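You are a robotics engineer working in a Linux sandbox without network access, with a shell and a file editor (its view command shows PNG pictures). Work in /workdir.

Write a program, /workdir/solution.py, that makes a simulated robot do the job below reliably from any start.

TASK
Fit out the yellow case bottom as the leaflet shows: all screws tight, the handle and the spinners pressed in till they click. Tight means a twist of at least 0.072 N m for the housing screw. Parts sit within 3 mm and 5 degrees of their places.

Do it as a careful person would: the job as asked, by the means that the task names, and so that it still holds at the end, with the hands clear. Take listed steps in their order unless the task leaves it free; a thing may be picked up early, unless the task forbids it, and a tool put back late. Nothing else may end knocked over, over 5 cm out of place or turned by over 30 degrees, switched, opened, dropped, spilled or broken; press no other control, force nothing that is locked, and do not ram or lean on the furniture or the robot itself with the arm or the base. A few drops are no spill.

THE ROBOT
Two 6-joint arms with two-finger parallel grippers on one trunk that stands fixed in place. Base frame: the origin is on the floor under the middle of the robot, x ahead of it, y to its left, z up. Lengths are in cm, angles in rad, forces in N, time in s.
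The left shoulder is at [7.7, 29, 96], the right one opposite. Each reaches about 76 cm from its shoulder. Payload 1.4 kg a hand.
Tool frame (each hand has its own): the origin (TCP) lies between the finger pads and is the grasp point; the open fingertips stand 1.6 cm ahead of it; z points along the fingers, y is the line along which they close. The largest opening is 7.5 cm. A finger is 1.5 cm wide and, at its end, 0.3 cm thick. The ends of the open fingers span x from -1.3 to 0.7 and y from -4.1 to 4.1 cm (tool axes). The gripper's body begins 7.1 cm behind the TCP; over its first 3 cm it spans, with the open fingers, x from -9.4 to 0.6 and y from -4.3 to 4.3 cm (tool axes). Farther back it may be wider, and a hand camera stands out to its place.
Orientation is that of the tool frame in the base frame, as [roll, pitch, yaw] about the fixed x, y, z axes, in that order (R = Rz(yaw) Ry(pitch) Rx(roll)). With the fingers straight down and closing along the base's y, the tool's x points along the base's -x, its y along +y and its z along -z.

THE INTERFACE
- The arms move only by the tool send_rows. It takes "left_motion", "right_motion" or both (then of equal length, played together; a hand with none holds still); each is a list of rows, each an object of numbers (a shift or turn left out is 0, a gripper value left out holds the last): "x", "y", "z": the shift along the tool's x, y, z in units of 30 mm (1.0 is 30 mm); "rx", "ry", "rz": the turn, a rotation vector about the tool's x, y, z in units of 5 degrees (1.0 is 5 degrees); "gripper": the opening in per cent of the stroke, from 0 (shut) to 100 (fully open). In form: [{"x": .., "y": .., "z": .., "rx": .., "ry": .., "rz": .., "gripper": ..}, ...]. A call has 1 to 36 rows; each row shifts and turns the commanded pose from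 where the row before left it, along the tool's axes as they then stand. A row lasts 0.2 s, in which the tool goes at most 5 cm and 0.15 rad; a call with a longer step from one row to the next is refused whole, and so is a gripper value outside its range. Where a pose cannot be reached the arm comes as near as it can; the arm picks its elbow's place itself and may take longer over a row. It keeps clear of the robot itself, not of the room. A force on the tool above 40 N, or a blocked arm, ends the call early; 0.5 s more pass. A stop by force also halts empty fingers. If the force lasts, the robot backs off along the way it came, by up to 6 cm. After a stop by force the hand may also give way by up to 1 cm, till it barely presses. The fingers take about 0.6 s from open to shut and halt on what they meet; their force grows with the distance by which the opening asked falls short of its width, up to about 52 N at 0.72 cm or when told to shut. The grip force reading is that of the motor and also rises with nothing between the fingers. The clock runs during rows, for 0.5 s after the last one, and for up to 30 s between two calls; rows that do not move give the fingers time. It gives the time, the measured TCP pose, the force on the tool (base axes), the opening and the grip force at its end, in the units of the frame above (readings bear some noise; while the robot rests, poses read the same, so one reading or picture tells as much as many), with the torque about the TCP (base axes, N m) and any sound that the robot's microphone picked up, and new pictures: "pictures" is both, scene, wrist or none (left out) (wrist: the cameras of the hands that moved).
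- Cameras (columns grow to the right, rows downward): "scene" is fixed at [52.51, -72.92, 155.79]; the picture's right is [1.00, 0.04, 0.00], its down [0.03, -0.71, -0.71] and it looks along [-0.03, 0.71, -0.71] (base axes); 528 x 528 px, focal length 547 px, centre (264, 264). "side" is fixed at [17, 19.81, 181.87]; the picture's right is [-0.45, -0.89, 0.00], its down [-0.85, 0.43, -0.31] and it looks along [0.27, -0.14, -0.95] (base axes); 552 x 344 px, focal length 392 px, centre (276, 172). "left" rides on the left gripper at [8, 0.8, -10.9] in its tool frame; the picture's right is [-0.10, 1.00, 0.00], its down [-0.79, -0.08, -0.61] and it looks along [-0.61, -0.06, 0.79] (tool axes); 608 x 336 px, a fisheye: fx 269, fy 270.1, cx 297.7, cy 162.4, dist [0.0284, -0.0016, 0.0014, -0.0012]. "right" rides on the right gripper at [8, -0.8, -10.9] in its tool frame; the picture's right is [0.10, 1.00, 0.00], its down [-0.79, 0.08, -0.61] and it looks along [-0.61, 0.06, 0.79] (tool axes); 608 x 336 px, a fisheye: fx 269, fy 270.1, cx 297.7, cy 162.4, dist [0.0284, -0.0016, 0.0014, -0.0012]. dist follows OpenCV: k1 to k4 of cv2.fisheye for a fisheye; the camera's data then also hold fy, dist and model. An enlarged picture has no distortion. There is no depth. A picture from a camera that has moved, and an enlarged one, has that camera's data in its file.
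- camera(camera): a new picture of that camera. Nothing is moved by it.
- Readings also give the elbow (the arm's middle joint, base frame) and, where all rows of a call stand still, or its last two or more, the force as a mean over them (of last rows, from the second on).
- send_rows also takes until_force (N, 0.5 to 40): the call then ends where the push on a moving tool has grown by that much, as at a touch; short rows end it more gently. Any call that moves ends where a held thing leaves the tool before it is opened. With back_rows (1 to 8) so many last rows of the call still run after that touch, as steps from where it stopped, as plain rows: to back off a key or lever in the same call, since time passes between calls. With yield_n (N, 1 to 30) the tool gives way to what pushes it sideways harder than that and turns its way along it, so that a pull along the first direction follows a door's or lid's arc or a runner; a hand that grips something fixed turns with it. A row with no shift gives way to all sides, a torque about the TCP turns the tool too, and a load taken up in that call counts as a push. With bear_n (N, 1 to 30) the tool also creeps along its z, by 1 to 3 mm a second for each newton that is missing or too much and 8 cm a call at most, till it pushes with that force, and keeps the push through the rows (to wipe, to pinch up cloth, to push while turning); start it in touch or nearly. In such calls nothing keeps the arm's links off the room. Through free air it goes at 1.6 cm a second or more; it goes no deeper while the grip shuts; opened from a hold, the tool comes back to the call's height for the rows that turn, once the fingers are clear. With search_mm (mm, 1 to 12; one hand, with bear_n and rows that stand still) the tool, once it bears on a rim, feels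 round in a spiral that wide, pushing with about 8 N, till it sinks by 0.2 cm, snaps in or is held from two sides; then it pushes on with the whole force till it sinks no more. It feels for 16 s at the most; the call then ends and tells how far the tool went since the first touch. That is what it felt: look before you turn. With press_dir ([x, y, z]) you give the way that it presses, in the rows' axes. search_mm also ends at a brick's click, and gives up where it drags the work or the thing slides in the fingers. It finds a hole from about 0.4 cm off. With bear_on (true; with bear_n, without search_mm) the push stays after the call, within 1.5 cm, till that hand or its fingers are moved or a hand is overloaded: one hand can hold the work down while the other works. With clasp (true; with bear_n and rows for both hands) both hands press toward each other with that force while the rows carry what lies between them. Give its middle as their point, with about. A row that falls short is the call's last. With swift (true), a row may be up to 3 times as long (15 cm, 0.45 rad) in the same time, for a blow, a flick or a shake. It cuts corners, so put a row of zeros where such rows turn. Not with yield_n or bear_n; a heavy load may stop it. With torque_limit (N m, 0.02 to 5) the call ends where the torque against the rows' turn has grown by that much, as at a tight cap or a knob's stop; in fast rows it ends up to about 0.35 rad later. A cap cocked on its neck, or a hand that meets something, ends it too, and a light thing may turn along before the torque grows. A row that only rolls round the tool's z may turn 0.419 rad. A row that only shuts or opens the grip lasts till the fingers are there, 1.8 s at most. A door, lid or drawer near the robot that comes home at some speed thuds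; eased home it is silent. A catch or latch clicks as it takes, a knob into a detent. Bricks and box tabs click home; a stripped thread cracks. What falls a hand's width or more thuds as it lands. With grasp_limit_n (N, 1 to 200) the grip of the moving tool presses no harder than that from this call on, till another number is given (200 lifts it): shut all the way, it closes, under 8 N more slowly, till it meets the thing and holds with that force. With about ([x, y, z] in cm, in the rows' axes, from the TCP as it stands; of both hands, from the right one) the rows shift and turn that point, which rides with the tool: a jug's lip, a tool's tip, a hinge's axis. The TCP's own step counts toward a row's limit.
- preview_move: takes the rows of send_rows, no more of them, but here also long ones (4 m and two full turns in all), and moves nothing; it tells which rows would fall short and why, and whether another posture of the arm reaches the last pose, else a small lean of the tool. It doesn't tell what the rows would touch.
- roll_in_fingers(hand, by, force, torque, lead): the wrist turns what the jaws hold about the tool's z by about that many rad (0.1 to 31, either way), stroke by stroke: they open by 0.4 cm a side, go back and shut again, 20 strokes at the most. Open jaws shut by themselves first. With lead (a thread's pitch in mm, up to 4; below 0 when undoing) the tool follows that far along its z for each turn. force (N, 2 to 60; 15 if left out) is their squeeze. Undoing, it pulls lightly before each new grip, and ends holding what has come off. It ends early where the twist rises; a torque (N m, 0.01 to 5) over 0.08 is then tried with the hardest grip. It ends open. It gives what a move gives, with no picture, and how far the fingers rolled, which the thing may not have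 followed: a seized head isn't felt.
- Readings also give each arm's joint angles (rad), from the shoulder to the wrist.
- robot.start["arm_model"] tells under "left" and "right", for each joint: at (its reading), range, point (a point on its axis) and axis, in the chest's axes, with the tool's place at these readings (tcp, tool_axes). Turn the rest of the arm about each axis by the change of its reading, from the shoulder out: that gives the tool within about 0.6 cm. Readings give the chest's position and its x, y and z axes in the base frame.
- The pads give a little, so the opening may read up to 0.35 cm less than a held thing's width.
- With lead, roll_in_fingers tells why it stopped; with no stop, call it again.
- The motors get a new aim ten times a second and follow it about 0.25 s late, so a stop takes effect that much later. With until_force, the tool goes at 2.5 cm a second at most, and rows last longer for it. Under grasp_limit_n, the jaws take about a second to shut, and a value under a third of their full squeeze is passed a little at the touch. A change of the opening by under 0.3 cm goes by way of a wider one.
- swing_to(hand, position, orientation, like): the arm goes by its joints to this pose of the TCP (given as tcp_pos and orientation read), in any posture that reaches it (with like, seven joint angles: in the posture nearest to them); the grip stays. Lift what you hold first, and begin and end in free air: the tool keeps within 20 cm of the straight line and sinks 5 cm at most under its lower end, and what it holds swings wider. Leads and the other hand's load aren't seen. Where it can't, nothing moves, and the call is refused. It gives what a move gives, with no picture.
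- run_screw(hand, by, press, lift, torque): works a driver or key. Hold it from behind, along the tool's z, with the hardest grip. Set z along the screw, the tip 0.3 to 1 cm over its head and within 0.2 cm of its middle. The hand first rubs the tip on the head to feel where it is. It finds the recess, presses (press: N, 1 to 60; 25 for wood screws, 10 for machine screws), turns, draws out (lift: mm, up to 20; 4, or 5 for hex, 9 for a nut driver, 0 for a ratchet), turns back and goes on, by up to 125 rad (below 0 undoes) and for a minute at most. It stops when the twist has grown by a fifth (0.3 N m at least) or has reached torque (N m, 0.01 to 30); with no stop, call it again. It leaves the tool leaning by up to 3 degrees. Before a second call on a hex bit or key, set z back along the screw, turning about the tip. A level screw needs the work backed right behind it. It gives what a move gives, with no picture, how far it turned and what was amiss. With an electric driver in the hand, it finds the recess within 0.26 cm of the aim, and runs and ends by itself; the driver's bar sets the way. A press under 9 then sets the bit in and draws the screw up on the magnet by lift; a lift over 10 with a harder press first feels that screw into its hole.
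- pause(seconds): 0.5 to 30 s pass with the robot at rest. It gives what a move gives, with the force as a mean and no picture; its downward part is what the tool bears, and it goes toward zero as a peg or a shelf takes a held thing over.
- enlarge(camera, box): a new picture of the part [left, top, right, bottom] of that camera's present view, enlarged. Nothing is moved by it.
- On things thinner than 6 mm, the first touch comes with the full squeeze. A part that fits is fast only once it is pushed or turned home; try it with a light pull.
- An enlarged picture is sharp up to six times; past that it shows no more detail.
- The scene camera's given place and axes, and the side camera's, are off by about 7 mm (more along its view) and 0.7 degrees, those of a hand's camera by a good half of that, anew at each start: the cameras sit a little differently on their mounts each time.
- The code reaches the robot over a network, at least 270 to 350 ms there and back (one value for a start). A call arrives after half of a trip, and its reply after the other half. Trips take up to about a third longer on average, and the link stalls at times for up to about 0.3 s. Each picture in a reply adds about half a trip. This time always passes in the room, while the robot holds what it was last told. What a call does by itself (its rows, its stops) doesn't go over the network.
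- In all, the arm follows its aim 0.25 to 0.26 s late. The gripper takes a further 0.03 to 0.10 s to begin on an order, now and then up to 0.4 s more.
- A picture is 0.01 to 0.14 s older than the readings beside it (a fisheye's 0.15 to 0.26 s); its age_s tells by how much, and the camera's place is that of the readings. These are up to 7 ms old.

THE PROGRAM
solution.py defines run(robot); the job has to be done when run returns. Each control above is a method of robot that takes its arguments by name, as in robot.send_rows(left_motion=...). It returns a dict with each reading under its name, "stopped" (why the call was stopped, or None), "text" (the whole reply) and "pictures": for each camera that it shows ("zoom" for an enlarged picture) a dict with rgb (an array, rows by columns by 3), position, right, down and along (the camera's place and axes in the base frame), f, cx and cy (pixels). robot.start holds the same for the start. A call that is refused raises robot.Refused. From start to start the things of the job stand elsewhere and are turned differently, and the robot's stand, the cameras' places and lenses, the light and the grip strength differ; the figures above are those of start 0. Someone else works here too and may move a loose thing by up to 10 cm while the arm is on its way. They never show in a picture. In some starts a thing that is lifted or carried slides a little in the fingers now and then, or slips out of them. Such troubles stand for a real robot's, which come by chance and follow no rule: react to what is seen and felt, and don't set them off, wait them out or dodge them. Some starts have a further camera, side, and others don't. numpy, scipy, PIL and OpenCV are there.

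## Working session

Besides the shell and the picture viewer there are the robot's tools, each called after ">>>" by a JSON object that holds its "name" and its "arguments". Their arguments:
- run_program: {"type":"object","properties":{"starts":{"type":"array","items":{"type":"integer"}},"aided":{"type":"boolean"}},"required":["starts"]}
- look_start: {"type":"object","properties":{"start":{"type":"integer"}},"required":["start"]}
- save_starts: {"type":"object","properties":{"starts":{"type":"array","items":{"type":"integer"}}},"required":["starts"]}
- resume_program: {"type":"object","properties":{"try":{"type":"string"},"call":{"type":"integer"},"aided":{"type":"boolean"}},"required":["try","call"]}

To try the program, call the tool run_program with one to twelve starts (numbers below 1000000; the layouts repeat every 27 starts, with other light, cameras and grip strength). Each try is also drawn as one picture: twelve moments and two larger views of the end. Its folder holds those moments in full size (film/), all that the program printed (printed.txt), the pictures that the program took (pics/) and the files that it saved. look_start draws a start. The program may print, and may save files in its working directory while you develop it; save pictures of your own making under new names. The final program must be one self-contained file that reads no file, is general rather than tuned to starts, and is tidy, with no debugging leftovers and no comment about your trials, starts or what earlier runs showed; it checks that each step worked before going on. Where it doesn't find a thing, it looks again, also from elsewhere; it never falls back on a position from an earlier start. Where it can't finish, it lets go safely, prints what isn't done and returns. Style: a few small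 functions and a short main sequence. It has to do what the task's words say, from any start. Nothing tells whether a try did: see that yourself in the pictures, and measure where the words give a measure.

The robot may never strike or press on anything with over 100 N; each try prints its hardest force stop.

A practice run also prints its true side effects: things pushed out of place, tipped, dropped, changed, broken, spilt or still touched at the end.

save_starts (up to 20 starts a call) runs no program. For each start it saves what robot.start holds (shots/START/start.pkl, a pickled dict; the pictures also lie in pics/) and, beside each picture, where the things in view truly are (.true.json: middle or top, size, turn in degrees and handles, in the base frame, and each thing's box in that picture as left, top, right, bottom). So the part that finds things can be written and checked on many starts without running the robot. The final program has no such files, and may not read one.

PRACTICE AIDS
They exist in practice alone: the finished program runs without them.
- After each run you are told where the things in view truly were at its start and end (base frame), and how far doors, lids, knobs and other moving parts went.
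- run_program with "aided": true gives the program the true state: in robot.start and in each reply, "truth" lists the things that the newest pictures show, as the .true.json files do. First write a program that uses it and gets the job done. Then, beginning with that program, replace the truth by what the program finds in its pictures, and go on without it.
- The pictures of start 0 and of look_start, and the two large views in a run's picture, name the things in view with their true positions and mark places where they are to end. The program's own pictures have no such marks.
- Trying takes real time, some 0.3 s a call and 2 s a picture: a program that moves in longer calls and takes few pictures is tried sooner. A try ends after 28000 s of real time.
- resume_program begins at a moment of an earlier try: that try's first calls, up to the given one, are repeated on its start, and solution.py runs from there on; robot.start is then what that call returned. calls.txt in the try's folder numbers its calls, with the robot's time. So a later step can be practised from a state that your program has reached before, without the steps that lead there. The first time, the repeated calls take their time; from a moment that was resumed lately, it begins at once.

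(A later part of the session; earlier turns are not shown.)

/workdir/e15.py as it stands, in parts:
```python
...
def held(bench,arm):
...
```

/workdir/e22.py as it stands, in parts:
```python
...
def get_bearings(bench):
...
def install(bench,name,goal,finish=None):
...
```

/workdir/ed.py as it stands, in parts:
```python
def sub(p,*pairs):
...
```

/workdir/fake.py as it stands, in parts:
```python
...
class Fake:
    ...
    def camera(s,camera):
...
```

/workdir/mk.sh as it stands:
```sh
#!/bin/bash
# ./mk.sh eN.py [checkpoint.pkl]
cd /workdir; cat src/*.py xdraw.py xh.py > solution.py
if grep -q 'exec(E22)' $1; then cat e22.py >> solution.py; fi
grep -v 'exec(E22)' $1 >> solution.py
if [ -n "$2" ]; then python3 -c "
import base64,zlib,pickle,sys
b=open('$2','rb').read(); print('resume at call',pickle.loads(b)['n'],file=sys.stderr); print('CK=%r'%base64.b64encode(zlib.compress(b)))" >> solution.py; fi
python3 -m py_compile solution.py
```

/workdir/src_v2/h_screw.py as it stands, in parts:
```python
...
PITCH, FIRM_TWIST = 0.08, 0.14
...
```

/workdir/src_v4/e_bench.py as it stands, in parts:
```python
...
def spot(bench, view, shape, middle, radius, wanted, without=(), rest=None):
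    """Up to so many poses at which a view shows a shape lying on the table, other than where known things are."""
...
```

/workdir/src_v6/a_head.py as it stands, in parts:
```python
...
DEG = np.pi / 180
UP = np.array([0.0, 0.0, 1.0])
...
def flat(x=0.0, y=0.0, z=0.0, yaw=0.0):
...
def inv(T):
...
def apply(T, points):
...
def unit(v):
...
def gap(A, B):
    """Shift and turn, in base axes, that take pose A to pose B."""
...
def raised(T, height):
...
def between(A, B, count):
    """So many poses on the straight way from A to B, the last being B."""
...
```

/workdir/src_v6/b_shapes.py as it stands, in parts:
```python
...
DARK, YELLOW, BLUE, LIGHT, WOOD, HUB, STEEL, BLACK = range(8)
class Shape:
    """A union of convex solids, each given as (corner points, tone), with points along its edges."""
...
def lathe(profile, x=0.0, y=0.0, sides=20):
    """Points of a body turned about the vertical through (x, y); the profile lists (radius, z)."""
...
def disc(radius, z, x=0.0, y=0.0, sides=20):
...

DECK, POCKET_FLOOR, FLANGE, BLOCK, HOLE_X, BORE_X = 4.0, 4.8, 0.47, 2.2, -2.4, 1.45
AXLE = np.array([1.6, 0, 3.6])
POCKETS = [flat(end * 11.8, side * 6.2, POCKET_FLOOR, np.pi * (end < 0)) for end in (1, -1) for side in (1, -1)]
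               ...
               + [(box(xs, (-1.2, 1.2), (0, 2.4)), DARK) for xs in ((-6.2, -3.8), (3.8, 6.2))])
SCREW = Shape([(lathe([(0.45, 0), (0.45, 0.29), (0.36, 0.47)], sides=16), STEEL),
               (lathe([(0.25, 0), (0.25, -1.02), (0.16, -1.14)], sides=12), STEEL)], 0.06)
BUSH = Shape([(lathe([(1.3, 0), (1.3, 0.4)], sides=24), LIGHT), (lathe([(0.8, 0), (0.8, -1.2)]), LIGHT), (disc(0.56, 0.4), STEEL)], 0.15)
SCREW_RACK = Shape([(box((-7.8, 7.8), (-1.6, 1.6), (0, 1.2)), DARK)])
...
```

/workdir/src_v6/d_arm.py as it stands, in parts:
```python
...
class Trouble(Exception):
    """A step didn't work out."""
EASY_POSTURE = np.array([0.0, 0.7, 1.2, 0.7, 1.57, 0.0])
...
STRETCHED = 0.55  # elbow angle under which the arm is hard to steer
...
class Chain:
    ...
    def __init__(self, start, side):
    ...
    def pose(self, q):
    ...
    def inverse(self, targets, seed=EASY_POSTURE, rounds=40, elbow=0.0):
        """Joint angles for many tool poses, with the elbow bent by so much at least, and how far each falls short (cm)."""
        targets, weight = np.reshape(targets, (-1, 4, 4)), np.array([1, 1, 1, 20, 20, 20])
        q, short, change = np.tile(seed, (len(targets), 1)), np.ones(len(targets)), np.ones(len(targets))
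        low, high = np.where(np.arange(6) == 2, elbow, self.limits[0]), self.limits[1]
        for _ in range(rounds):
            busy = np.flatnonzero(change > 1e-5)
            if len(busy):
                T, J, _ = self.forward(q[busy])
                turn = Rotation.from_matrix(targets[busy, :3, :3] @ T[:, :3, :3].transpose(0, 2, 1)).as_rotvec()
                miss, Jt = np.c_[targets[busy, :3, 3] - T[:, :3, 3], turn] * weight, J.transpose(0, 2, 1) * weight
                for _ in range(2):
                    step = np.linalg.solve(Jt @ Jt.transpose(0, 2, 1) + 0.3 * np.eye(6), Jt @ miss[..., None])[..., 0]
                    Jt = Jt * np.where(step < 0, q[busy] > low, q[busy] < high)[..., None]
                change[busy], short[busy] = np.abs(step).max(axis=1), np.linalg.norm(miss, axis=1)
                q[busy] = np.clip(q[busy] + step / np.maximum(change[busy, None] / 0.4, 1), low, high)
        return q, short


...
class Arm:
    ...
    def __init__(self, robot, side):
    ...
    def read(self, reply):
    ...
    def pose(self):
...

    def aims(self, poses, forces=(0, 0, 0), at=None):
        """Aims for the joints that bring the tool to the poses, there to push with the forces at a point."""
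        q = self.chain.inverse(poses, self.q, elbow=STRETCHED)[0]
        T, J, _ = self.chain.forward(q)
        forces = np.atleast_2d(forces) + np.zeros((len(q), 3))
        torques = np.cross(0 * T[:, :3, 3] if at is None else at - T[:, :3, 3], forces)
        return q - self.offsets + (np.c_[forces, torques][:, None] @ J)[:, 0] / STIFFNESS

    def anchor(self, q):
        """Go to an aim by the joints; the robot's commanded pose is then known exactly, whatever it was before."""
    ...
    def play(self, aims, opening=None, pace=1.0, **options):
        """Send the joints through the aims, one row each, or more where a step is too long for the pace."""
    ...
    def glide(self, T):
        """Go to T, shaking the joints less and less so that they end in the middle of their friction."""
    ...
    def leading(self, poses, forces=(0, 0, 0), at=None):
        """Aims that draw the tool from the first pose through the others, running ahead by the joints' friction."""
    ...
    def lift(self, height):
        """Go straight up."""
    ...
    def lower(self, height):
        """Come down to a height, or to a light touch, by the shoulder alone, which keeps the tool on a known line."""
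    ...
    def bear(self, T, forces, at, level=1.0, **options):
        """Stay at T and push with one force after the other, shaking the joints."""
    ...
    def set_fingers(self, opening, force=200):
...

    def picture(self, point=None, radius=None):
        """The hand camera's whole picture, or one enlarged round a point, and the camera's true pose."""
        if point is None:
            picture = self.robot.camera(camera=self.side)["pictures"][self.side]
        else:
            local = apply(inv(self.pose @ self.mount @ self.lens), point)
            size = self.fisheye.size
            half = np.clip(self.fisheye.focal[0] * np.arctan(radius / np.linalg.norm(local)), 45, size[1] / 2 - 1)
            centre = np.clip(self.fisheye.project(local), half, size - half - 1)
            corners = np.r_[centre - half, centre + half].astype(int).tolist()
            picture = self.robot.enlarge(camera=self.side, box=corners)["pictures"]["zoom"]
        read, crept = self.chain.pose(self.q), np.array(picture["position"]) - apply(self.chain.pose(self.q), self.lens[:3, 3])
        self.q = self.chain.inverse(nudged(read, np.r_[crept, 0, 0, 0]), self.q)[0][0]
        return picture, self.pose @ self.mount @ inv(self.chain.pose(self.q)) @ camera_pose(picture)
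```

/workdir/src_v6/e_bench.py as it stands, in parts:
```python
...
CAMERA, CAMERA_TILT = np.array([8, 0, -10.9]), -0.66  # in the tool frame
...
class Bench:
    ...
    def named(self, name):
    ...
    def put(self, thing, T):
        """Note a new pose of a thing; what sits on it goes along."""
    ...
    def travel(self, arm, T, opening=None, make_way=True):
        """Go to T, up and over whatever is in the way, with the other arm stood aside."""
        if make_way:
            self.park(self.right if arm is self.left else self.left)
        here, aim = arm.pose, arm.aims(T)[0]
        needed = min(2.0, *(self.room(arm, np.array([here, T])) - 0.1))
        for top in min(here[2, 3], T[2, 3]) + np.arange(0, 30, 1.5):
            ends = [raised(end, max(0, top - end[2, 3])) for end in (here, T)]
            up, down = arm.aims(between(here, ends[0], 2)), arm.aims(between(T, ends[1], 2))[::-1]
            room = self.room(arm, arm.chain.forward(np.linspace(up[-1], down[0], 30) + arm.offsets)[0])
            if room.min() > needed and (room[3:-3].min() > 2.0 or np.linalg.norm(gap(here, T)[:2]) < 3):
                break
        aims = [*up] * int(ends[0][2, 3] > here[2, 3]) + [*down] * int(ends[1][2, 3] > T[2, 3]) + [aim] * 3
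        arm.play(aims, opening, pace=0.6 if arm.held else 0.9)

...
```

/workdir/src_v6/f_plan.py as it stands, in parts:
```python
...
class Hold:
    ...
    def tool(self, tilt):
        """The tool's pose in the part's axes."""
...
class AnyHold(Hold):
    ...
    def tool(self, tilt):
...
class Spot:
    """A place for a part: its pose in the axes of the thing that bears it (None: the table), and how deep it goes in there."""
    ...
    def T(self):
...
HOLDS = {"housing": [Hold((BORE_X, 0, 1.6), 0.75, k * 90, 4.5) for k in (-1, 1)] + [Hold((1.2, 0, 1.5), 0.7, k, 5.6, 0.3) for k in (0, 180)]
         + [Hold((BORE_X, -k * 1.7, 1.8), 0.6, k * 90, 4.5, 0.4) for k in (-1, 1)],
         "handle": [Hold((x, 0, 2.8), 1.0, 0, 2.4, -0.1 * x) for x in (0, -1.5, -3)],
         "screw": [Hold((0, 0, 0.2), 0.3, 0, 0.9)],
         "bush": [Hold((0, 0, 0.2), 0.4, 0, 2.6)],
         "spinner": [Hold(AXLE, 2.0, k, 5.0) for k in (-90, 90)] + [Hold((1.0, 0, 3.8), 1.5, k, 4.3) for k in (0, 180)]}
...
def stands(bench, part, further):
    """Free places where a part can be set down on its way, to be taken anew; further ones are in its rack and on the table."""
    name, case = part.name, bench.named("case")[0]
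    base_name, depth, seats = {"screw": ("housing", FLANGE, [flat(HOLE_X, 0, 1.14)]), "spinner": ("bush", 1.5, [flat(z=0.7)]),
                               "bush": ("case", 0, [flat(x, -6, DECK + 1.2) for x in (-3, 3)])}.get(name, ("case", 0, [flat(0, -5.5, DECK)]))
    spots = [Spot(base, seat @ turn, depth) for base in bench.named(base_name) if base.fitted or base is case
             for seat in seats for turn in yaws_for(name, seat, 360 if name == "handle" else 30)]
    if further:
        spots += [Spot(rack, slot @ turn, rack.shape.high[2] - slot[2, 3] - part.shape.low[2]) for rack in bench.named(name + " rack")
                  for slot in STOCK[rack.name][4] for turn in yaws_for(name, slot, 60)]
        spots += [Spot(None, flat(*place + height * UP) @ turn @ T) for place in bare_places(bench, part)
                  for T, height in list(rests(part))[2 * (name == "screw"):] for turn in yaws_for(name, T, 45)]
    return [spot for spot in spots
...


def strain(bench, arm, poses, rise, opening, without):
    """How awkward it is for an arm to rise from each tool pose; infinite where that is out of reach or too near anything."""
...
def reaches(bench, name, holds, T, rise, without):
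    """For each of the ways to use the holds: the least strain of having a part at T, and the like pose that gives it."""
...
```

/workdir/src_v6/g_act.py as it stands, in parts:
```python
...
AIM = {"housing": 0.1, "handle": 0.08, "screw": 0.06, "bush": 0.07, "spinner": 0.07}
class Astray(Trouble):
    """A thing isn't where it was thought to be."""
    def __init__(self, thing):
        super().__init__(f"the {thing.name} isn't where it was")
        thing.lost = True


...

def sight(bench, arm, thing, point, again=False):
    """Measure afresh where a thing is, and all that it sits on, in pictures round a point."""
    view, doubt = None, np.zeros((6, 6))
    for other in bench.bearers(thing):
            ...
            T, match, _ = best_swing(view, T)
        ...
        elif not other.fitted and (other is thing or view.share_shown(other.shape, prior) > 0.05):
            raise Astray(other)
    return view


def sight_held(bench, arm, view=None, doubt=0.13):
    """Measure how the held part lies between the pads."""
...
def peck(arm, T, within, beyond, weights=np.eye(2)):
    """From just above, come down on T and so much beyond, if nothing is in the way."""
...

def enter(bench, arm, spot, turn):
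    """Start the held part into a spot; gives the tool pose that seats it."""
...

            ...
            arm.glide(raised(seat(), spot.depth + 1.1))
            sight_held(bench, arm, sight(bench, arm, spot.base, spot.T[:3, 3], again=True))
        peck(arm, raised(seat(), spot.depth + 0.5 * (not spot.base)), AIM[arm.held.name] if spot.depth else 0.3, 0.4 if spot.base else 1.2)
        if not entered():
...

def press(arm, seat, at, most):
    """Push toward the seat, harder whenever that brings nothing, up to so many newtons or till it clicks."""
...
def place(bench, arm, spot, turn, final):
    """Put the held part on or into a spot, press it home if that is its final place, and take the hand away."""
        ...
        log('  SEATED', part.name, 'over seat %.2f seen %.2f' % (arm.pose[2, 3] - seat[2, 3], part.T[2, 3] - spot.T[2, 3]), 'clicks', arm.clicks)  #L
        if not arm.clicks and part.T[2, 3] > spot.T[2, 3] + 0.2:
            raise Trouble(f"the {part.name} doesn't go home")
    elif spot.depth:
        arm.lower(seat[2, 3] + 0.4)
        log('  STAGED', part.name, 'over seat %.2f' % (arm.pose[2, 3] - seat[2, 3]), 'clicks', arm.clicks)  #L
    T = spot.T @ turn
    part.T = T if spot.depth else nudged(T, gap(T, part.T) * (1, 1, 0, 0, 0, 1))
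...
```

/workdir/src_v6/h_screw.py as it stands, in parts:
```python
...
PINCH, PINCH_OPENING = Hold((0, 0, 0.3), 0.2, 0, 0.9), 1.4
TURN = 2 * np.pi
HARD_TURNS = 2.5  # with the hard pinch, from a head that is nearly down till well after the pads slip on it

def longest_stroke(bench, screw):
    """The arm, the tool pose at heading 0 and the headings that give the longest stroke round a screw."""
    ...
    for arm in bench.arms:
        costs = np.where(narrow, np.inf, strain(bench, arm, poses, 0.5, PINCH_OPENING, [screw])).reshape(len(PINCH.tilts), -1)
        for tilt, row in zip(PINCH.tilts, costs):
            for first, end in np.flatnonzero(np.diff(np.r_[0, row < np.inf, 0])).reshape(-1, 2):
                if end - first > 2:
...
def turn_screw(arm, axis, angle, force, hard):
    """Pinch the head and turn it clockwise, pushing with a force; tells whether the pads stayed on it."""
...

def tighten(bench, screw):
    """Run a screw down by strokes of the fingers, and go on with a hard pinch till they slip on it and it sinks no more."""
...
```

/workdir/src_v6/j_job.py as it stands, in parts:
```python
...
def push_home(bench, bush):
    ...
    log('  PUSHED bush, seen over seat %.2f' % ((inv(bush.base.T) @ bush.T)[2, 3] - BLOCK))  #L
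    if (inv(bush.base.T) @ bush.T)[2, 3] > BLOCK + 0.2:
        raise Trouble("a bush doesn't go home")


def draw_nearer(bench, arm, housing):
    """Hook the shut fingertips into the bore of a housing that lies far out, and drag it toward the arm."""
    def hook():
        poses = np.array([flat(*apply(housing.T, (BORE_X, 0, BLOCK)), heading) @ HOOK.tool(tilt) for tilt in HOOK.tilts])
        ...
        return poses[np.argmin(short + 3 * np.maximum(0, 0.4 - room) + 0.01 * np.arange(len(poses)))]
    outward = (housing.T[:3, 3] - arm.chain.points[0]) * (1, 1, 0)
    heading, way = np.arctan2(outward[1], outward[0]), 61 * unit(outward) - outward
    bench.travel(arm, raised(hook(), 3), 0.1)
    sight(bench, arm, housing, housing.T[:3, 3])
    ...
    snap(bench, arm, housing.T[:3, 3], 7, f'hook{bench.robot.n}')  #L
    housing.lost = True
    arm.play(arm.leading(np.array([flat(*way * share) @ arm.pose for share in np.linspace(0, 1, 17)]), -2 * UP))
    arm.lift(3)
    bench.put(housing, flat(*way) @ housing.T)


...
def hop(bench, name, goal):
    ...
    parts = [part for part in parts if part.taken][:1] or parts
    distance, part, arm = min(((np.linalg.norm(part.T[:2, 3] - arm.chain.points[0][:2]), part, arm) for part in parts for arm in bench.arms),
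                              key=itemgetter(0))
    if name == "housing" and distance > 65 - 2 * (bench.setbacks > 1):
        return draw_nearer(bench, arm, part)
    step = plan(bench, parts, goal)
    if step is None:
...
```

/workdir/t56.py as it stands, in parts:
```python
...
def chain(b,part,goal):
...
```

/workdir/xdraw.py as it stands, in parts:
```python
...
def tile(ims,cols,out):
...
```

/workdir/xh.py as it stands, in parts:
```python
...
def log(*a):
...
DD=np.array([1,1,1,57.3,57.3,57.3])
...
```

```bash
cd /workdir && python3 t63.py 0.98 && cat ed.py && cat > p38.py <<'E'
from ed import *
sub('src/b_shapes.py','''SCREW = Shape([(lathe([(0.45, 0), (0.45, 0.29), (0.36, 0.47)], sides=16), STEEL),
               (lathe([(0.25, 0), (0.25, -1.02), (0.16, -1.14)], sides=12), STEEL)], 0.06)
BUSH = Shape([(lathe([(1.3, 0), (1.3, 0.4)], sides=24), LIGHT), (lathe([(0.8, 0), (0.8, -1.2)]), LIGHT), (disc(0.56, 0.4), STEEL)], 0.15)''',
'''SCREW = Shape([(lathe([(0.441, 0), (0.441, 0.284), (0.353, 0.46)], sides=16), STEEL),
               (lathe([(0.245, 0), (0.245, -1.0), (0.157, -SHANK)], sides=12), STEEL)], 0.06)
BUSH = Shape([(lathe([(1.306, 0), (1.306, 0.4)], sides=24), LIGHT), (lathe([(0.804, 0), (0.804, -1.2)]), LIGHT), (disc(0.56, 0.4), STEEL)], 0.15)''',
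'DECK, POCKET_FLOOR, FLANGE, BLOCK, HOLE_X, BORE_X = 4.0, 4.8, 0.47, 2.2, -2.4, 1.45','DECK, POCKET_FLOOR, FLANGE, BLOCK, HOLE_X, BORE_X, SHANK = 4.0, 4.8, 0.47, 2.2, -2.4, 1.45, 1.12')
sub('src/f_plan.py','flat(HOLE_X, 0, 1.14)','flat(HOLE_X, 0, SHANK)')
sub('src/j_job.py','flat(HOLE_X, 0, 1.14)','flat(HOLE_X, 0, SHANK)')

sub('src/d_arm.py','''    def aims(self, poses, forces=(0, 0, 0), at=None):
        """Aims for the joints that bring the tool to the poses, there to push with the forces at a point."""
        q = self.chain.inverse(poses, self.q, elbow=STRETCHED)[0]''','''    def aims(self, poses, forces=(0, 0, 0), at=None, near=None):
        """Aims for the joints, near the present or a given posture, that bring the tool to the poses and push with the forces at a point."""
        q = self.chain.inverse(poses, self.q if near is None else near, elbow=STRETCHED)[0]''',
'''    def picture(self, point=None, radius=None):
        """The hand camera's whole picture, or one enlarged round a point, and the camera's true pose."""
''','''    def picture(self, point=None, radius=None, tries=3):
        """The hand camera's whole picture, or one enlarged round a point, taken at rest, and the camera's true pose."""
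''','''        return picture, self.pose @ self.mount @ inv''','''        if np.linalg.norm(crept) > 0.1 and tries > 1:
            return self.picture(point, radius, tries - 1)
        return picture, self.pose @ self.mount @ inv''')

sub('src/e_bench.py','''        here, aim = arm.pose, arm.aims(T)[0]
''','''        postures, short = arm.chain.inverse([T, T], np.array([EASY_POSTURE, arm.q]), elbow=STRETCHED)
        here, there = arm.pose, postures[int(short[1] < short[0] - 0.3)]
''','''arm.aims(between(T, ends[1], 2))[::-1]''','''arm.aims(between(T, ends[1], 2), near=there)[::-1]''',
'''+ [aim] * 3
''','''+ [arm.aims(T, near=there)[0]] * 3
''')
sub('src/d_arm.py','q, short, change = np.tile(seed, (len(targets), 1)),','q, short, change = seed + np.zeros((len(targets), 6)),')

sub('src/g_act.py','''        super().__init__(f"the {thing.name} isn't where it was")
        thing.lost = True
''','''        super().__init__(f"the {thing.name} isn't where it was")
        thing.lost = True
''','''def sight(bench, arm, thing, point, again=False):
''','''def sight(bench, arm, thing, point, again=False, last_try=False):
''','''            raise Astray(other)
    return view
''','''            if last_try:
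                raise Astray(other)
            return sight(bench, arm, thing, point, last_try=True)
    return view
''')
s=open('src/g_act.py').read()
a,b=s.index('def enter('),s.index('def press(')
s=s[:a]+'''def sight_both(bench, arm, spot, again=True):
    """Measure a spot and the held part from the same place."""
    sight_held(bench, arm, sight(bench, arm, spot.base, spot.T[:3, 3], again) if spot.base else None)


def try_entry(bench, arm, spot, target):
    """Peck with the held part at a spot; gives None if it went in, or else by how much it missed."""
    def inside():
        over = gap(spot.T, part.T)
        log('   entered?', over[:3], 'depth', spot.depth)  #L
        return over[2] < spot.depth - 0.22 and np.linalg.norm(over[:2]) < 0.6
    part = arm.held
    peck(arm, target, AIM[part.name], 0.55)
    if not inside():
        arm.bear(arm.pose, [(0, 0, -2.5)] * 6, spot.T[:3, 3], 0.7)
    if part.name == "screw":
        sight_both(bench, arm, spot)
    if inside():
        return None
    miss, line = gap(spot.T, part.T)[:3], unit(part.T[:3, 3] - apply(arm.pose, CAMERA))
    return miss + line * np.clip((spot.depth - miss[2]) / line[2], -0.15, 0.15) * (part.name == "screw")


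def enter(bench, arm, spot, turn):
    """Start the held part into a spot, aiming off against the misses so far; gives the tool pose that seats it."""
    def seat():
        return spot.T @ turn @ inv(arm.grip)
    bench.travel(arm, raised(seat(), spot.depth + 3))
    arm.clicks, bias = 0, np.zeros(3)
    sight_both(bench, arm, spot, again=False)
    if not spot.depth:
        peck(arm, raised(seat(), 0 if spot.base else 0.5), 0.3, 0.4 if spot.base else 1.2)
        return seat()
    for _ in range(7):
        arm.glide(raised(seat(), spot.depth + 1.1))
        sight_both(bench, arm, spot)
        miss = try_entry(bench, arm, spot, flat(*bias) @ raised(seat(), spot.depth))
        if miss is None:
            return seat()
        bias = np.clip(bias - 0.5 * miss * (1, 1, 0), -0.3, 0.3)
        log('  MISSED', arm.held.name, miss, 'bias', bias)  #L
        arm.lift(0.8)
    raise Trouble(f"the {arm.held.name} doesn't go in")


def sink(arm, T, at):
    """Let the held part down into its hole as far as T, shaking it loose if it sticks."""
    arm.lower(T[2, 3])
    for force in (0, -1.5, -3):
        if arm.pose[2, 3] > T[2, 3] + 0.15:
            arm.bear(T, [(0, 0, force)] * 8, at)
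    log('  STAGED', arm.held.name, 'over target %.2f' % (arm.pose[2, 3] - T[2, 3]), 'clicks', arm.clicks)  #L
    if arm.pose[2, 3] > T[2, 3] + 0.22:
        raise Trouble(f"the {arm.held.name} sticks in its hole")


'''+s[b:]
open('src/g_act.py','w').write(s)
sub('src/g_act.py','''            sight_held(bench, arm, sight(bench, arm, spot.base, spot.T[:3, 3], again=True))
        log('  SEATED''','''            sight_both(bench, arm, spot)
        log('  SEATED''','''> spot.T[2, 3] + 0.2:''','''> spot.T[2, 3] + (0.4 if part.name == "bush" else 0.2):''',
'''        arm.lower(seat[2, 3] + 0.4)
        log('  STAGED', part.name, 'over seat %.2f' % (arm.pose[2, 3] - seat[2, 3]), 'clicks', arm.clicks)  #L
''','''        sink(arm, raised(seat, spot.depth / 4), spot.T[:3, 3])
''')

s=open('src/h_screw.py').read()
s=s[:s.index('def tighten(')]+'''def turn_back(arm, poses):
    """Open the fingers and take them back through the poses; tells whether that went well."""
    try:
        arm.play([arm.aim, *arm.leading(np.array([arm.pose, *poses]))], PINCH_OPENING)
    except Trouble:
        return False
    return True


def sight_screw(bench, arm, screw, rise, again):
    """How far a screw's head stands over its flange; the expected rise if the head is hidden."""
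    arm.anchor(arm.aim)
    screw.local = flat(HOLE_X, 0, FLANGE + rise)
    bench.put(screw, screw.base.T @ screw.local)
    sight(bench, arm, screw, apply(screw.base.T, (HOLE_X, 0, FLANGE)), again)
    screw.local = flat(HOLE_X, 0, (inv(screw.base.T) @ screw.T)[2, 3])
    return screw.local[2, 3] - FLANGE


def tighten(bench, screw):
    """Run a screw down by strokes of the fingers, and go on with a hard pinch till they slip on it and it sinks no more."""
    def at(heading, height):
        return flat(*apply(housing.T, (HOLE_X, 0, FLANGE + height + max(0, rise - 0.4))), heading) @ tool
    housing, (arm, tool, headings) = screw.base, longest_stroke(bench, screw)
    home, bias, on_head, misses = housing.T, np.zeros(3), False, 0
    rise, turned, hard = screw.local[2, 3] - FLANGE, 0.0, 0.0
    seen = [(turned, rise)]
    log('tighten', arm.side, 'tilt', np.arccos(-tool[2, 2]) / DEG, headings[[0, -1]] / DEG)  #L
    while turned < 16 * TURN and misses < 6:
        if not on_head:
            bench.travel(arm, at(headings[0], 2.5), PINCH_OPENING)
        if not on_head or turned - seen[-1][0] > (2 if hard else 3):
            rise = sight_screw(bench, arm, screw, max(min(rise, -0.03), rise - PITCH * (turned - seen[-1][0]) / TURN), on_head)
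            screw.fitted |= turned > TURN and rise < 0.3
            seen.append((turned, rise))
            log('  screw gap %.2f' % rise, 'turned %.2f hard %.2f' % (turned / TURN, hard / TURN), 'creep', (gap(home, housing.T) * DD)[[0, 1, 2, 5]])  #L
        stuck = turned > 1.3 * TURN and np.interp(seen[-1][0] - 1.3 * TURN, *zip(*seen)) - rise < 0.03
        if stuck and hard > HARD_TURNS * TURN or hard and rise < 0.07 and gap(home, housing.T)[5] < -8 * DEG:
            return arm.lift(2.5)
        if not on_head:
            peck(arm, at(headings[0], 0), 0.1, 0.2)
        firm = hard > 0 or rise < 0.07 or stuck
        angle = min(headings[0] - headings[-1], 1.05 if firm else np.inf)
        homing = np.clip(1.5 * gap(housing.T, home)[:3], -1.5, 1.5) * (1, 1, 0)
        on_head = turn_screw(arm, apply(housing.T, (HOLE_X, 0, FLANGE)), angle, homing - (8 if firm else 5) * UP, firm)
        misses = 0 if on_head else misses + 1
        gain = angle if on_head else TURN / 4 * (rise < 0 and hard > TURN)  # a head that is down and throws the pads off is tight
        turned, hard = turned + gain, (hard + gain) * (firm and rise < 0.2)
        if on_head:
            poses = [at(heading, 0.3) for heading in np.linspace(headings[0] - angle, headings[0], 2 + int(angle / 0.12))]
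            on_head = turn_back(arm, flat(*bias) @ np.array(poses + [at(headings[0], 0), at(headings[0], -0.2)]))
            miss = gap(arm.pose, at(headings[0], 0))[:3] * on_head
            bias, on_head = np.clip(bias + 0.4 * miss * (1, 1, 0), -0.4, 0.4), on_head and np.linalg.norm(miss) < 0.45
            log('    back t%.0f' % CLOCK[0], 'miss', miss, 'bias', bias, 'F', arm.force, 'q2 %.2f' % arm.q[2], 'q6 %.2f' % arm.q[5])  #L
        if not on_head:
            arm.set_fingers(PINCH_OPENING)
            arm.lift(1.5)
    raise Trouble("a screw doesn't get tight") if screw.fitted else Astray(screw)
'''
open('src/h_screw.py','w').write(s)
sub('src/h_screw.py','''TURN = 2 * np.pi
''','''TURN, PITCH = 2 * np.pi, 0.08
''','''        costs = np.where(narrow, np.inf, strain(bench, arm, poses, 0.5, PINCH_OPENING, [screw])).reshape(len(PINCH.tilts), -1)
''','''        costs = np.where(narrow, np.inf, strain(bench, arm, poses, 0.5, PINCH_OPENING, [screw])).reshape(len(PINCH.tilts), -1)
        costs[:, np.c_[np.cos(headings), np.sin(headings)] @ (hole - arm.chain.points[0])[:2] < 0] = np.inf
''')

sub('src/j_job.py','''    if (inv(bush.base.T) @ bush.T)[2, 3] > BLOCK + 0.2:
        raise Trouble("a bush doesn't go home")
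''','''    if (inv(bush.base.T) @ bush.T)[2, 3] > BLOCK + 0.2:
        raise Trouble("a bush doesn't go home")
    bush.local = flat(BORE_X, 0, BLOCK)
    bush.T = bush.base.T @ bush.local
''','''def draw_nearer(bench, arm, housing):
    """Hook the shut fingertips into the bore of a housing that lies far out, and drag it toward the arm."""
''','''def nearest_arm(bench, thing):
    """The arm whose shoulder is nearest to a thing, and the level distance between them."""
    return min(((arm, np.linalg.norm(thing.T[:2, 3] - arm.chain.points[0][:2])) for arm in bench.arms), key=itemgetter(1))


def draw_nearer(bench, housing, length):
    """Hook the shut fingertips into the bore of a housing and drag it toward the arm, with the case if it sits in that."""
''','''    outward = (housing.T[:3, 3] - arm.chain.points[0]) * (1, 1, 0)
    heading, way = np.arctan2(outward[1], outward[0]), 61 * unit(outward) - outward
''','''    arm, dragged = nearest_arm(bench, housing)[0], housing.base or housing
    outward = unit((housing.T[:3, 3] - arm.chain.points[0]) * (1, 1, 0))
    heading, way = np.arctan2(outward[1], outward[0]), -length * outward
''','''    housing.lost = True
    arm.play(arm.leading''','''    dragged.lost = True
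    arm.play(arm.leading''','''    bench.put(housing, flat(*way) @ housing.T)
''','''    bench.put(dragged, flat(*way * (0.4 if housing.base else 1)) @ dragged.T)
''','''    distance, part, arm = min(((np.linalg.norm(part.T[:2, 3] - arm.chain.points[0][:2]), part, arm) for part in parts for arm in bench.arms),
                              key=itemgetter(0))
    if name == "housing" and distance > 65 - 2 * (bench.setbacks > 1):
        return draw_nearer(bench, arm, part)
''','''    part, distance = min(((part, nearest_arm(bench, part)[1]) for part in parts), key=itemgetter(1))
    if name == "housing" and not part.base and distance > 65 - 2 * (bench.setbacks > 1):
        return draw_nearer(bench, part, distance - 61)
    if name == "handle" and goal.T[0, 3] > 57 and reaches(bench, name, HOLDS[name], goal.T, 2, parts)[0].min() > 2.2:
        return draw_nearer(bench, sorted(bench.named("housing"), key=lambda housing: housing.T[0, 3])[1], 3.2)
''')
E
cp -r src src_v7 && python3 p38.py && ./mk.sh e22.py
```

```text
0.98 miss 27 mean [-0.078  0.006  0.331 -0.244  0.008  0.46   0.543] sd [0.12  0.088 0.036 0.128 0.085 0.066 0.045]
0.98 floor 21 mean [ 0.089  0.012 -0.086 -0.041  0.004  0.007  0.532] sd [0.117 0.049 0.067 0.117 0.053 0.064 0.05 ]
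0.98 deep 19 mean [ 0.204  0.017 -0.315  0.067  0.015 -0.23   0.589] sd [0.124 0.068 0.044 0.134 0.076 0.034 0.112]
[-0.288 -0.266 -0.265 -0.265 -0.259 -0.252 -0.241 -0.24  -0.239 -0.228 -0.224 -0.223 -0.218 -0.216 -0.214 -0.214 -0.197 -0.157 -0.155 -0.09  -0.082 -0.054 -0.048 -0.031 -0.03  -0.028 -0.025 -0.015
 -0.015 -0.004  0.005  0.005  0.005  0.013  0.036  0.051  0.061  0.084  0.156  0.157  0.291  0.295  0.356  0.362  0.377  0.378  0.39   0.408  0.417  0.427  0.441  0.466  0.473  0.475  0.478  0.481
  0.482  0.485  0.489  0.508  0.514  0.515  0.517  0.519  0.524  0.528  0.543  0.562]
def sub(p,*pairs):
    s=open(p).read()
    for a,b in zip(pairs[::2],pairs[1::2]):
        assert s.count(a)==1,(p,a,s.count(a)); s=s.replace(a,b)
    open(p,'w').write(s)
def part(p,a,b):
    s=open(p).read(); return s[s.index(a):s.index(b)] if b else s[s.index(a):]
```

```bash
cd /workdir && diff -rq src src_v7; grep -n "def try_entry\|def sink\|def sight_screw\|def turn_back\|def nearest_arm\|last_try\|near=there" src/*.py | cut -c1-140
cat fake.py | head -70
```

```text
Files src/b_shapes.py and src_v7/b_shapes.py differ
Files src/d_arm.py and src_v7/d_arm.py differ
Files src/e_bench.py and src_v7/e_bench.py differ
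Files src/f_plan.py and src_v7/f_plan.py differ
Files src/g_act.py and src_v7/g_act.py differ
Files src/h_screw.py and src_v7/h_screw.py differ
Files src/j_job.py and src_v7/j_job.py differ
src/e_bench.py:117:            up, down = arm.aims(between(here, ends[0], 2)), arm.aims(between(T, ends[1], 2), near=there)[::-1]
src/e_bench.py:121:        aims = [*up] * int(ends[0][2, 3] > here[2, 3]) + [*down] * int(ends[1][2, 3] > T[2, 3]) + [arm.aims(T, near=there
src/g_act.py:44:def sight(bench, arm, thing, point, again=False, last_try=False):
src/g_act.py:61:            if last_try:
src/g_act.py:63:            return sight(bench, arm, thing, point, last_try=True)
src/g_act.py:135:def try_entry(bench, arm, spot, target):
src/g_act.py:175:def sink(arm, T, at):
src/h_screw.py:40:def turn_back(arm, poses):
src/h_screw.py:49:def sight_screw(bench, arm, screw, rise, again):
src/j_job.py:28:def nearest_arm(bench, thing):
# kinematic stand-in for the robot, to catch slips in the code before a run
import pickle,sys
exec(open('/workdir/solution.py').read())
class Fake:
    class Refused(Exception): pass
    def __init__(s,n):
        s.start=pickle.load(open(f'/workdir/shots/{n}/start.pkl','rb')); s.r=dict(s.start); s.ch={h:Chain(s.start,h) for h in('left','right')}
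        s.T={h:frame(Rotation.from_euler('xyz',s.r[h+'_orientation']).as_matrix(),s.r[h+'_tcp_pos']) for h in s.ch}
    def out(s,h):
        q,e=s.ch[h].inverse(s.T[h]); j=np.zeros(7); j[s.ch[h].moving]=q[0]
        if e[0]>0.1: print('short',e,h,s.T[h][:3,3],[f.name for f in traceback.extract_stack()][-8:-1])
        s.r.update({h+'_tcp_pos':s.T[h][:3,3].tolist(),h+'_orientation':Rotation.from_matrix(s.T[h][:3,:3]).as_euler('xyz').tolist(),h+'_joint angles':j.tolist(),'text':''}); return dict(s.r)
    def swing_to(s,hand,position,orientation,like): s.T[hand]=frame(Rotation.from_euler('xyz',orientation).as_matrix(),position); print('swing',hand,np.array(position)); return s.out(hand)
    def send_rows(s,**k):
        h='left' if 'left_motion' in k else 'right'; zs=[]
        for r in k[h+'_motion']:
            assert np.linalg.norm([r['x'],r['y'],r['z']])*3<5 and np.linalg.norm([r['rx'],r['ry'],r['rz']])*5*DEG<.15
            s.T[h]=s.T[h]@pose(3*np.array([r['x'],r['y'],r['z']]),5*DEG*np.array([r['rx'],r['ry'],r['rz']])); zs.append(s.T[h][2,3])
            if 'gripper' in r: s.r[h+'_width']=r['gripper']*.075 or WIDTH[0]
        if 0: print('rows',h,len(zs),s.T[h][:3,3],'z %.1f..%.1f'%(min(zs),max(zs)),'tilt %.0f'%(np.arccos(-s.T[h][2,2])/DEG))
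        return s.out(h)
    def camera(s,camera):
        if camera=='scene': return {'pictures':s.start['pictures']}
        p=dict(s.start['pictures'][camera]); T0=frame(Rotation.from_euler('xyz',s.start[camera+'_orientation']).as_matrix(),s.start[camera+'_tcp_pos']); C=s.T[camera]@inv(T0)@camera_pose(p)
        p.update(position=C[:3,3],right=C[:3,0],down=C[:3,1],along=C[:3,2]); return {'pictures':{camera:p}}
    def pause(s,seconds): return s.out('left')
    def enlarge(s,camera,box): return {'pictures':{'zoom':s.camera(camera)['pictures'][camera]}}
_bf=best_fit
def best_fit(views,shape,prior,spread,enough=0.7,tries=5):
    return prior,0.9,loose(.02,.05)**2
WIDTH=[1]; INT=[0]
_ti=tighten
def tighten(*a):
    INT[0]=1; _ti(*a); INT[0]=0
_pick=pick
def pick(b,a,p,hold,t): WIDTH[0]=hold.width-.1; _pick(b,a,p,hold,t)
_press=press
def press(arm,seat,at,most): arm.play([arm.aims(seat)[0]]*2)
_ts=turn_screw
def turn_screw(*a): WIDTH[0]=.8; return _ts(*a)
_sight=sight
def sight(b,a,t,*r,**k):
    v=_sight(b,a,t,*r,**k)
    if t.name=='screw' and INT[0]: t.T=t.base.T@flat(HOLE_X,0,max(FLANGE,t.local[2,3]-.35))
    return v
def snap(*a): pass
_log=log
def log(*a):
    if a[0]=='FORCED DROP': WIDTH[0]=0.05
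    _log(*a)
_search=search
def search(b,arm,part,middle,turn,seats):
    _search(b,arm,part,middle,turn,seats)
    R=list(rests(part)); rng=b.dice; T=flat(*middle[:2]+rng.normal(0,2,2),95,rng.uniform(0,6.28))@R[rng.integers(2)][0]
    P=apply(T,part.shape.points[::3]); hs=np.arange(0,25,.02); c=b.clearance(P[None]-hs[:,None,None]*UP,[part]); return 3,raised(T,-hs[np.argmax(c<0)-1])
_sh=sight_held
def sight_held(b,arm,*a,**k): _sh(b,arm,*a,**k)
def truth_of(*a): pass
def pick_out(b,v,shape,middle,*a): return [flat(*middle)]
import sys as _s; _a=_s.argv; _s.argv=["x"]; _n=__name__; __name__="x"; _t=open("/workdir/t19.py").read(); exec(_t[_t.index("def true_bench"):_t.index("def free")]); _d=open("/workdir/dev.py").read(); exec("import glob,json\n"+_d[_d.index("def truth"):]); _s.argv=_a
def survey(b): b.things+=true_bench(int(sys.argv[1]))[0].things[1:]
os.makedirs('/tmp/f'+sys.argv[1],exist_ok=True); os.chdir('/tmp/f'+sys.argv[1]); os.system('rm -f log.txt'); run(Fake(int(sys.argv[1])))
```

```bash
cd /workdir && sed -i 's/^        if e\[0\]>0.1: print/        if e[0]>0.1: print/' fake.py && ./mk.sh e22.py && (timeout 400 python3 fake.py 1 > /tmp/f1.txt 2>&1 & timeout 400 python3 fake.py 8 > /tmp/f8.txt 2>&1; wait); for n in 1 8; do grep -v "^swing" /tmp/f$n.txt | tail -5 | cut -c1-250; grep -E "^(TROUBLE|CRASH|END|tighten|draw|  MISSED|  STAGED)" /tmp/f$n/log.txt | cut -c1-150; done
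cat > e24.py <<'E'
exec(E22)
class Enough(Exception): pass
def some_strokes(bench,screw):
    global turn_screw
    plain,n=turn_screw,[0]
    def counted(arm,*a):
        n[0]+=1
        if n[0]>7: arm.set_fingers(PINCH_OPENING); arm.lift(2.5); raise Enough
        return plain(arm,*a)
    turn_screw=counted
    try: tighten(bench,screw)
    except Enough: pass
    finally: turn_screw=plain
def fit_out(bench):
    case=get_bearings(bench); c=[o for o in bench.robot.camera(camera='scene')['truth'] if o['name']=='case bottom'][0]['centre']
    lay=min({1:(57.4,1.7),14:(54.7,2.1),3:(55.2,2.4),12:(55.2,2.3),11:(55.0,2.2),9:(54.6,-9.5),0:(54.6,3.3),5:(56.1,1.2),6:(54.7,2.8),8:(56.9,1.0),15:(54.6,-.3),16:(54.4,2.6)}.items(),key=lambda kv:np.hypot(kv[1][0]-c[0],kv[1][1]-c[1]))[0]
    log('PLAN layout',lay)
    H=lambda k:install(bench,'housing',Spot(case,POCKETS[k],0.4))
    S=lambda h,f=None:install(bench,'screw',Spot(h,flat(HOLE_X,0,SHANK),FLANGE),f)
    handle=lambda:install(bench,'handle',Spot(case,flat(z=DECK),0.9))
    if lay in(1,14):
        hs=[H(k) for k in(2,3,0,1)]; draw_nearer(bench,hs[1],3.2); handle()
    elif lay in(3,12,11,9):
        h=H(0); S(h); b=install(bench,'bush',Spot(h,flat(BORE_X,0,BLOCK+0.3),0.9),push_home); install(bench,'spinner',Spot(b,flat(z=0.4),1.8))
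    else:
        h=H(1); S(h,some_strokes)
        if lay in(0,8,16): draw_nearer(bench,h,3.2); handle()
        else: S(H(0))
E
./mk.sh e24.py
```

```text
Done: housings, screws, handle, bushes and spinners are fitted.
draw nearer [71.5 34.3 74. ] 45.00000000000001 [-0.41 -0.04 -1.33 -0.18  2.01 -0.  ] q2 0.7782195228420437
tighten left tilt 42.00000000000001 [30. -5.]
tighten left tilt 17.999999999999986 [  15. -105.]
tighten right tilt 42.00000000000001 [  5. -25.]
tighten right tilt 23.99999999999999 [115.  -5.]
  STAGED spinner over target -0.52 clicks 0
  STAGED spinner over target -0.50 clicks 0
END 0.0
Done: housings, screws, handle, bushes and spinners are fitted.
draw nearer [76.2 28.8 74. ] 54.00000000000001 [-0.41 -0.   -1.37 -0.01  1.96  0.  ] q2 0.7350203262712571
tighten left tilt 33.00000000000001 [ 25. -15.]
tighten left tilt 6.000000000000086 [  15. -105.]
tighten right tilt 35.999999999999986 [ 10. -20.]
tighten right tilt 6.000000000000086 [115.  -5.]
  STAGED spinner over target -0.51 clicks 0
  STAGED spinner over target -0.51 clicks 0
END 0.0
```

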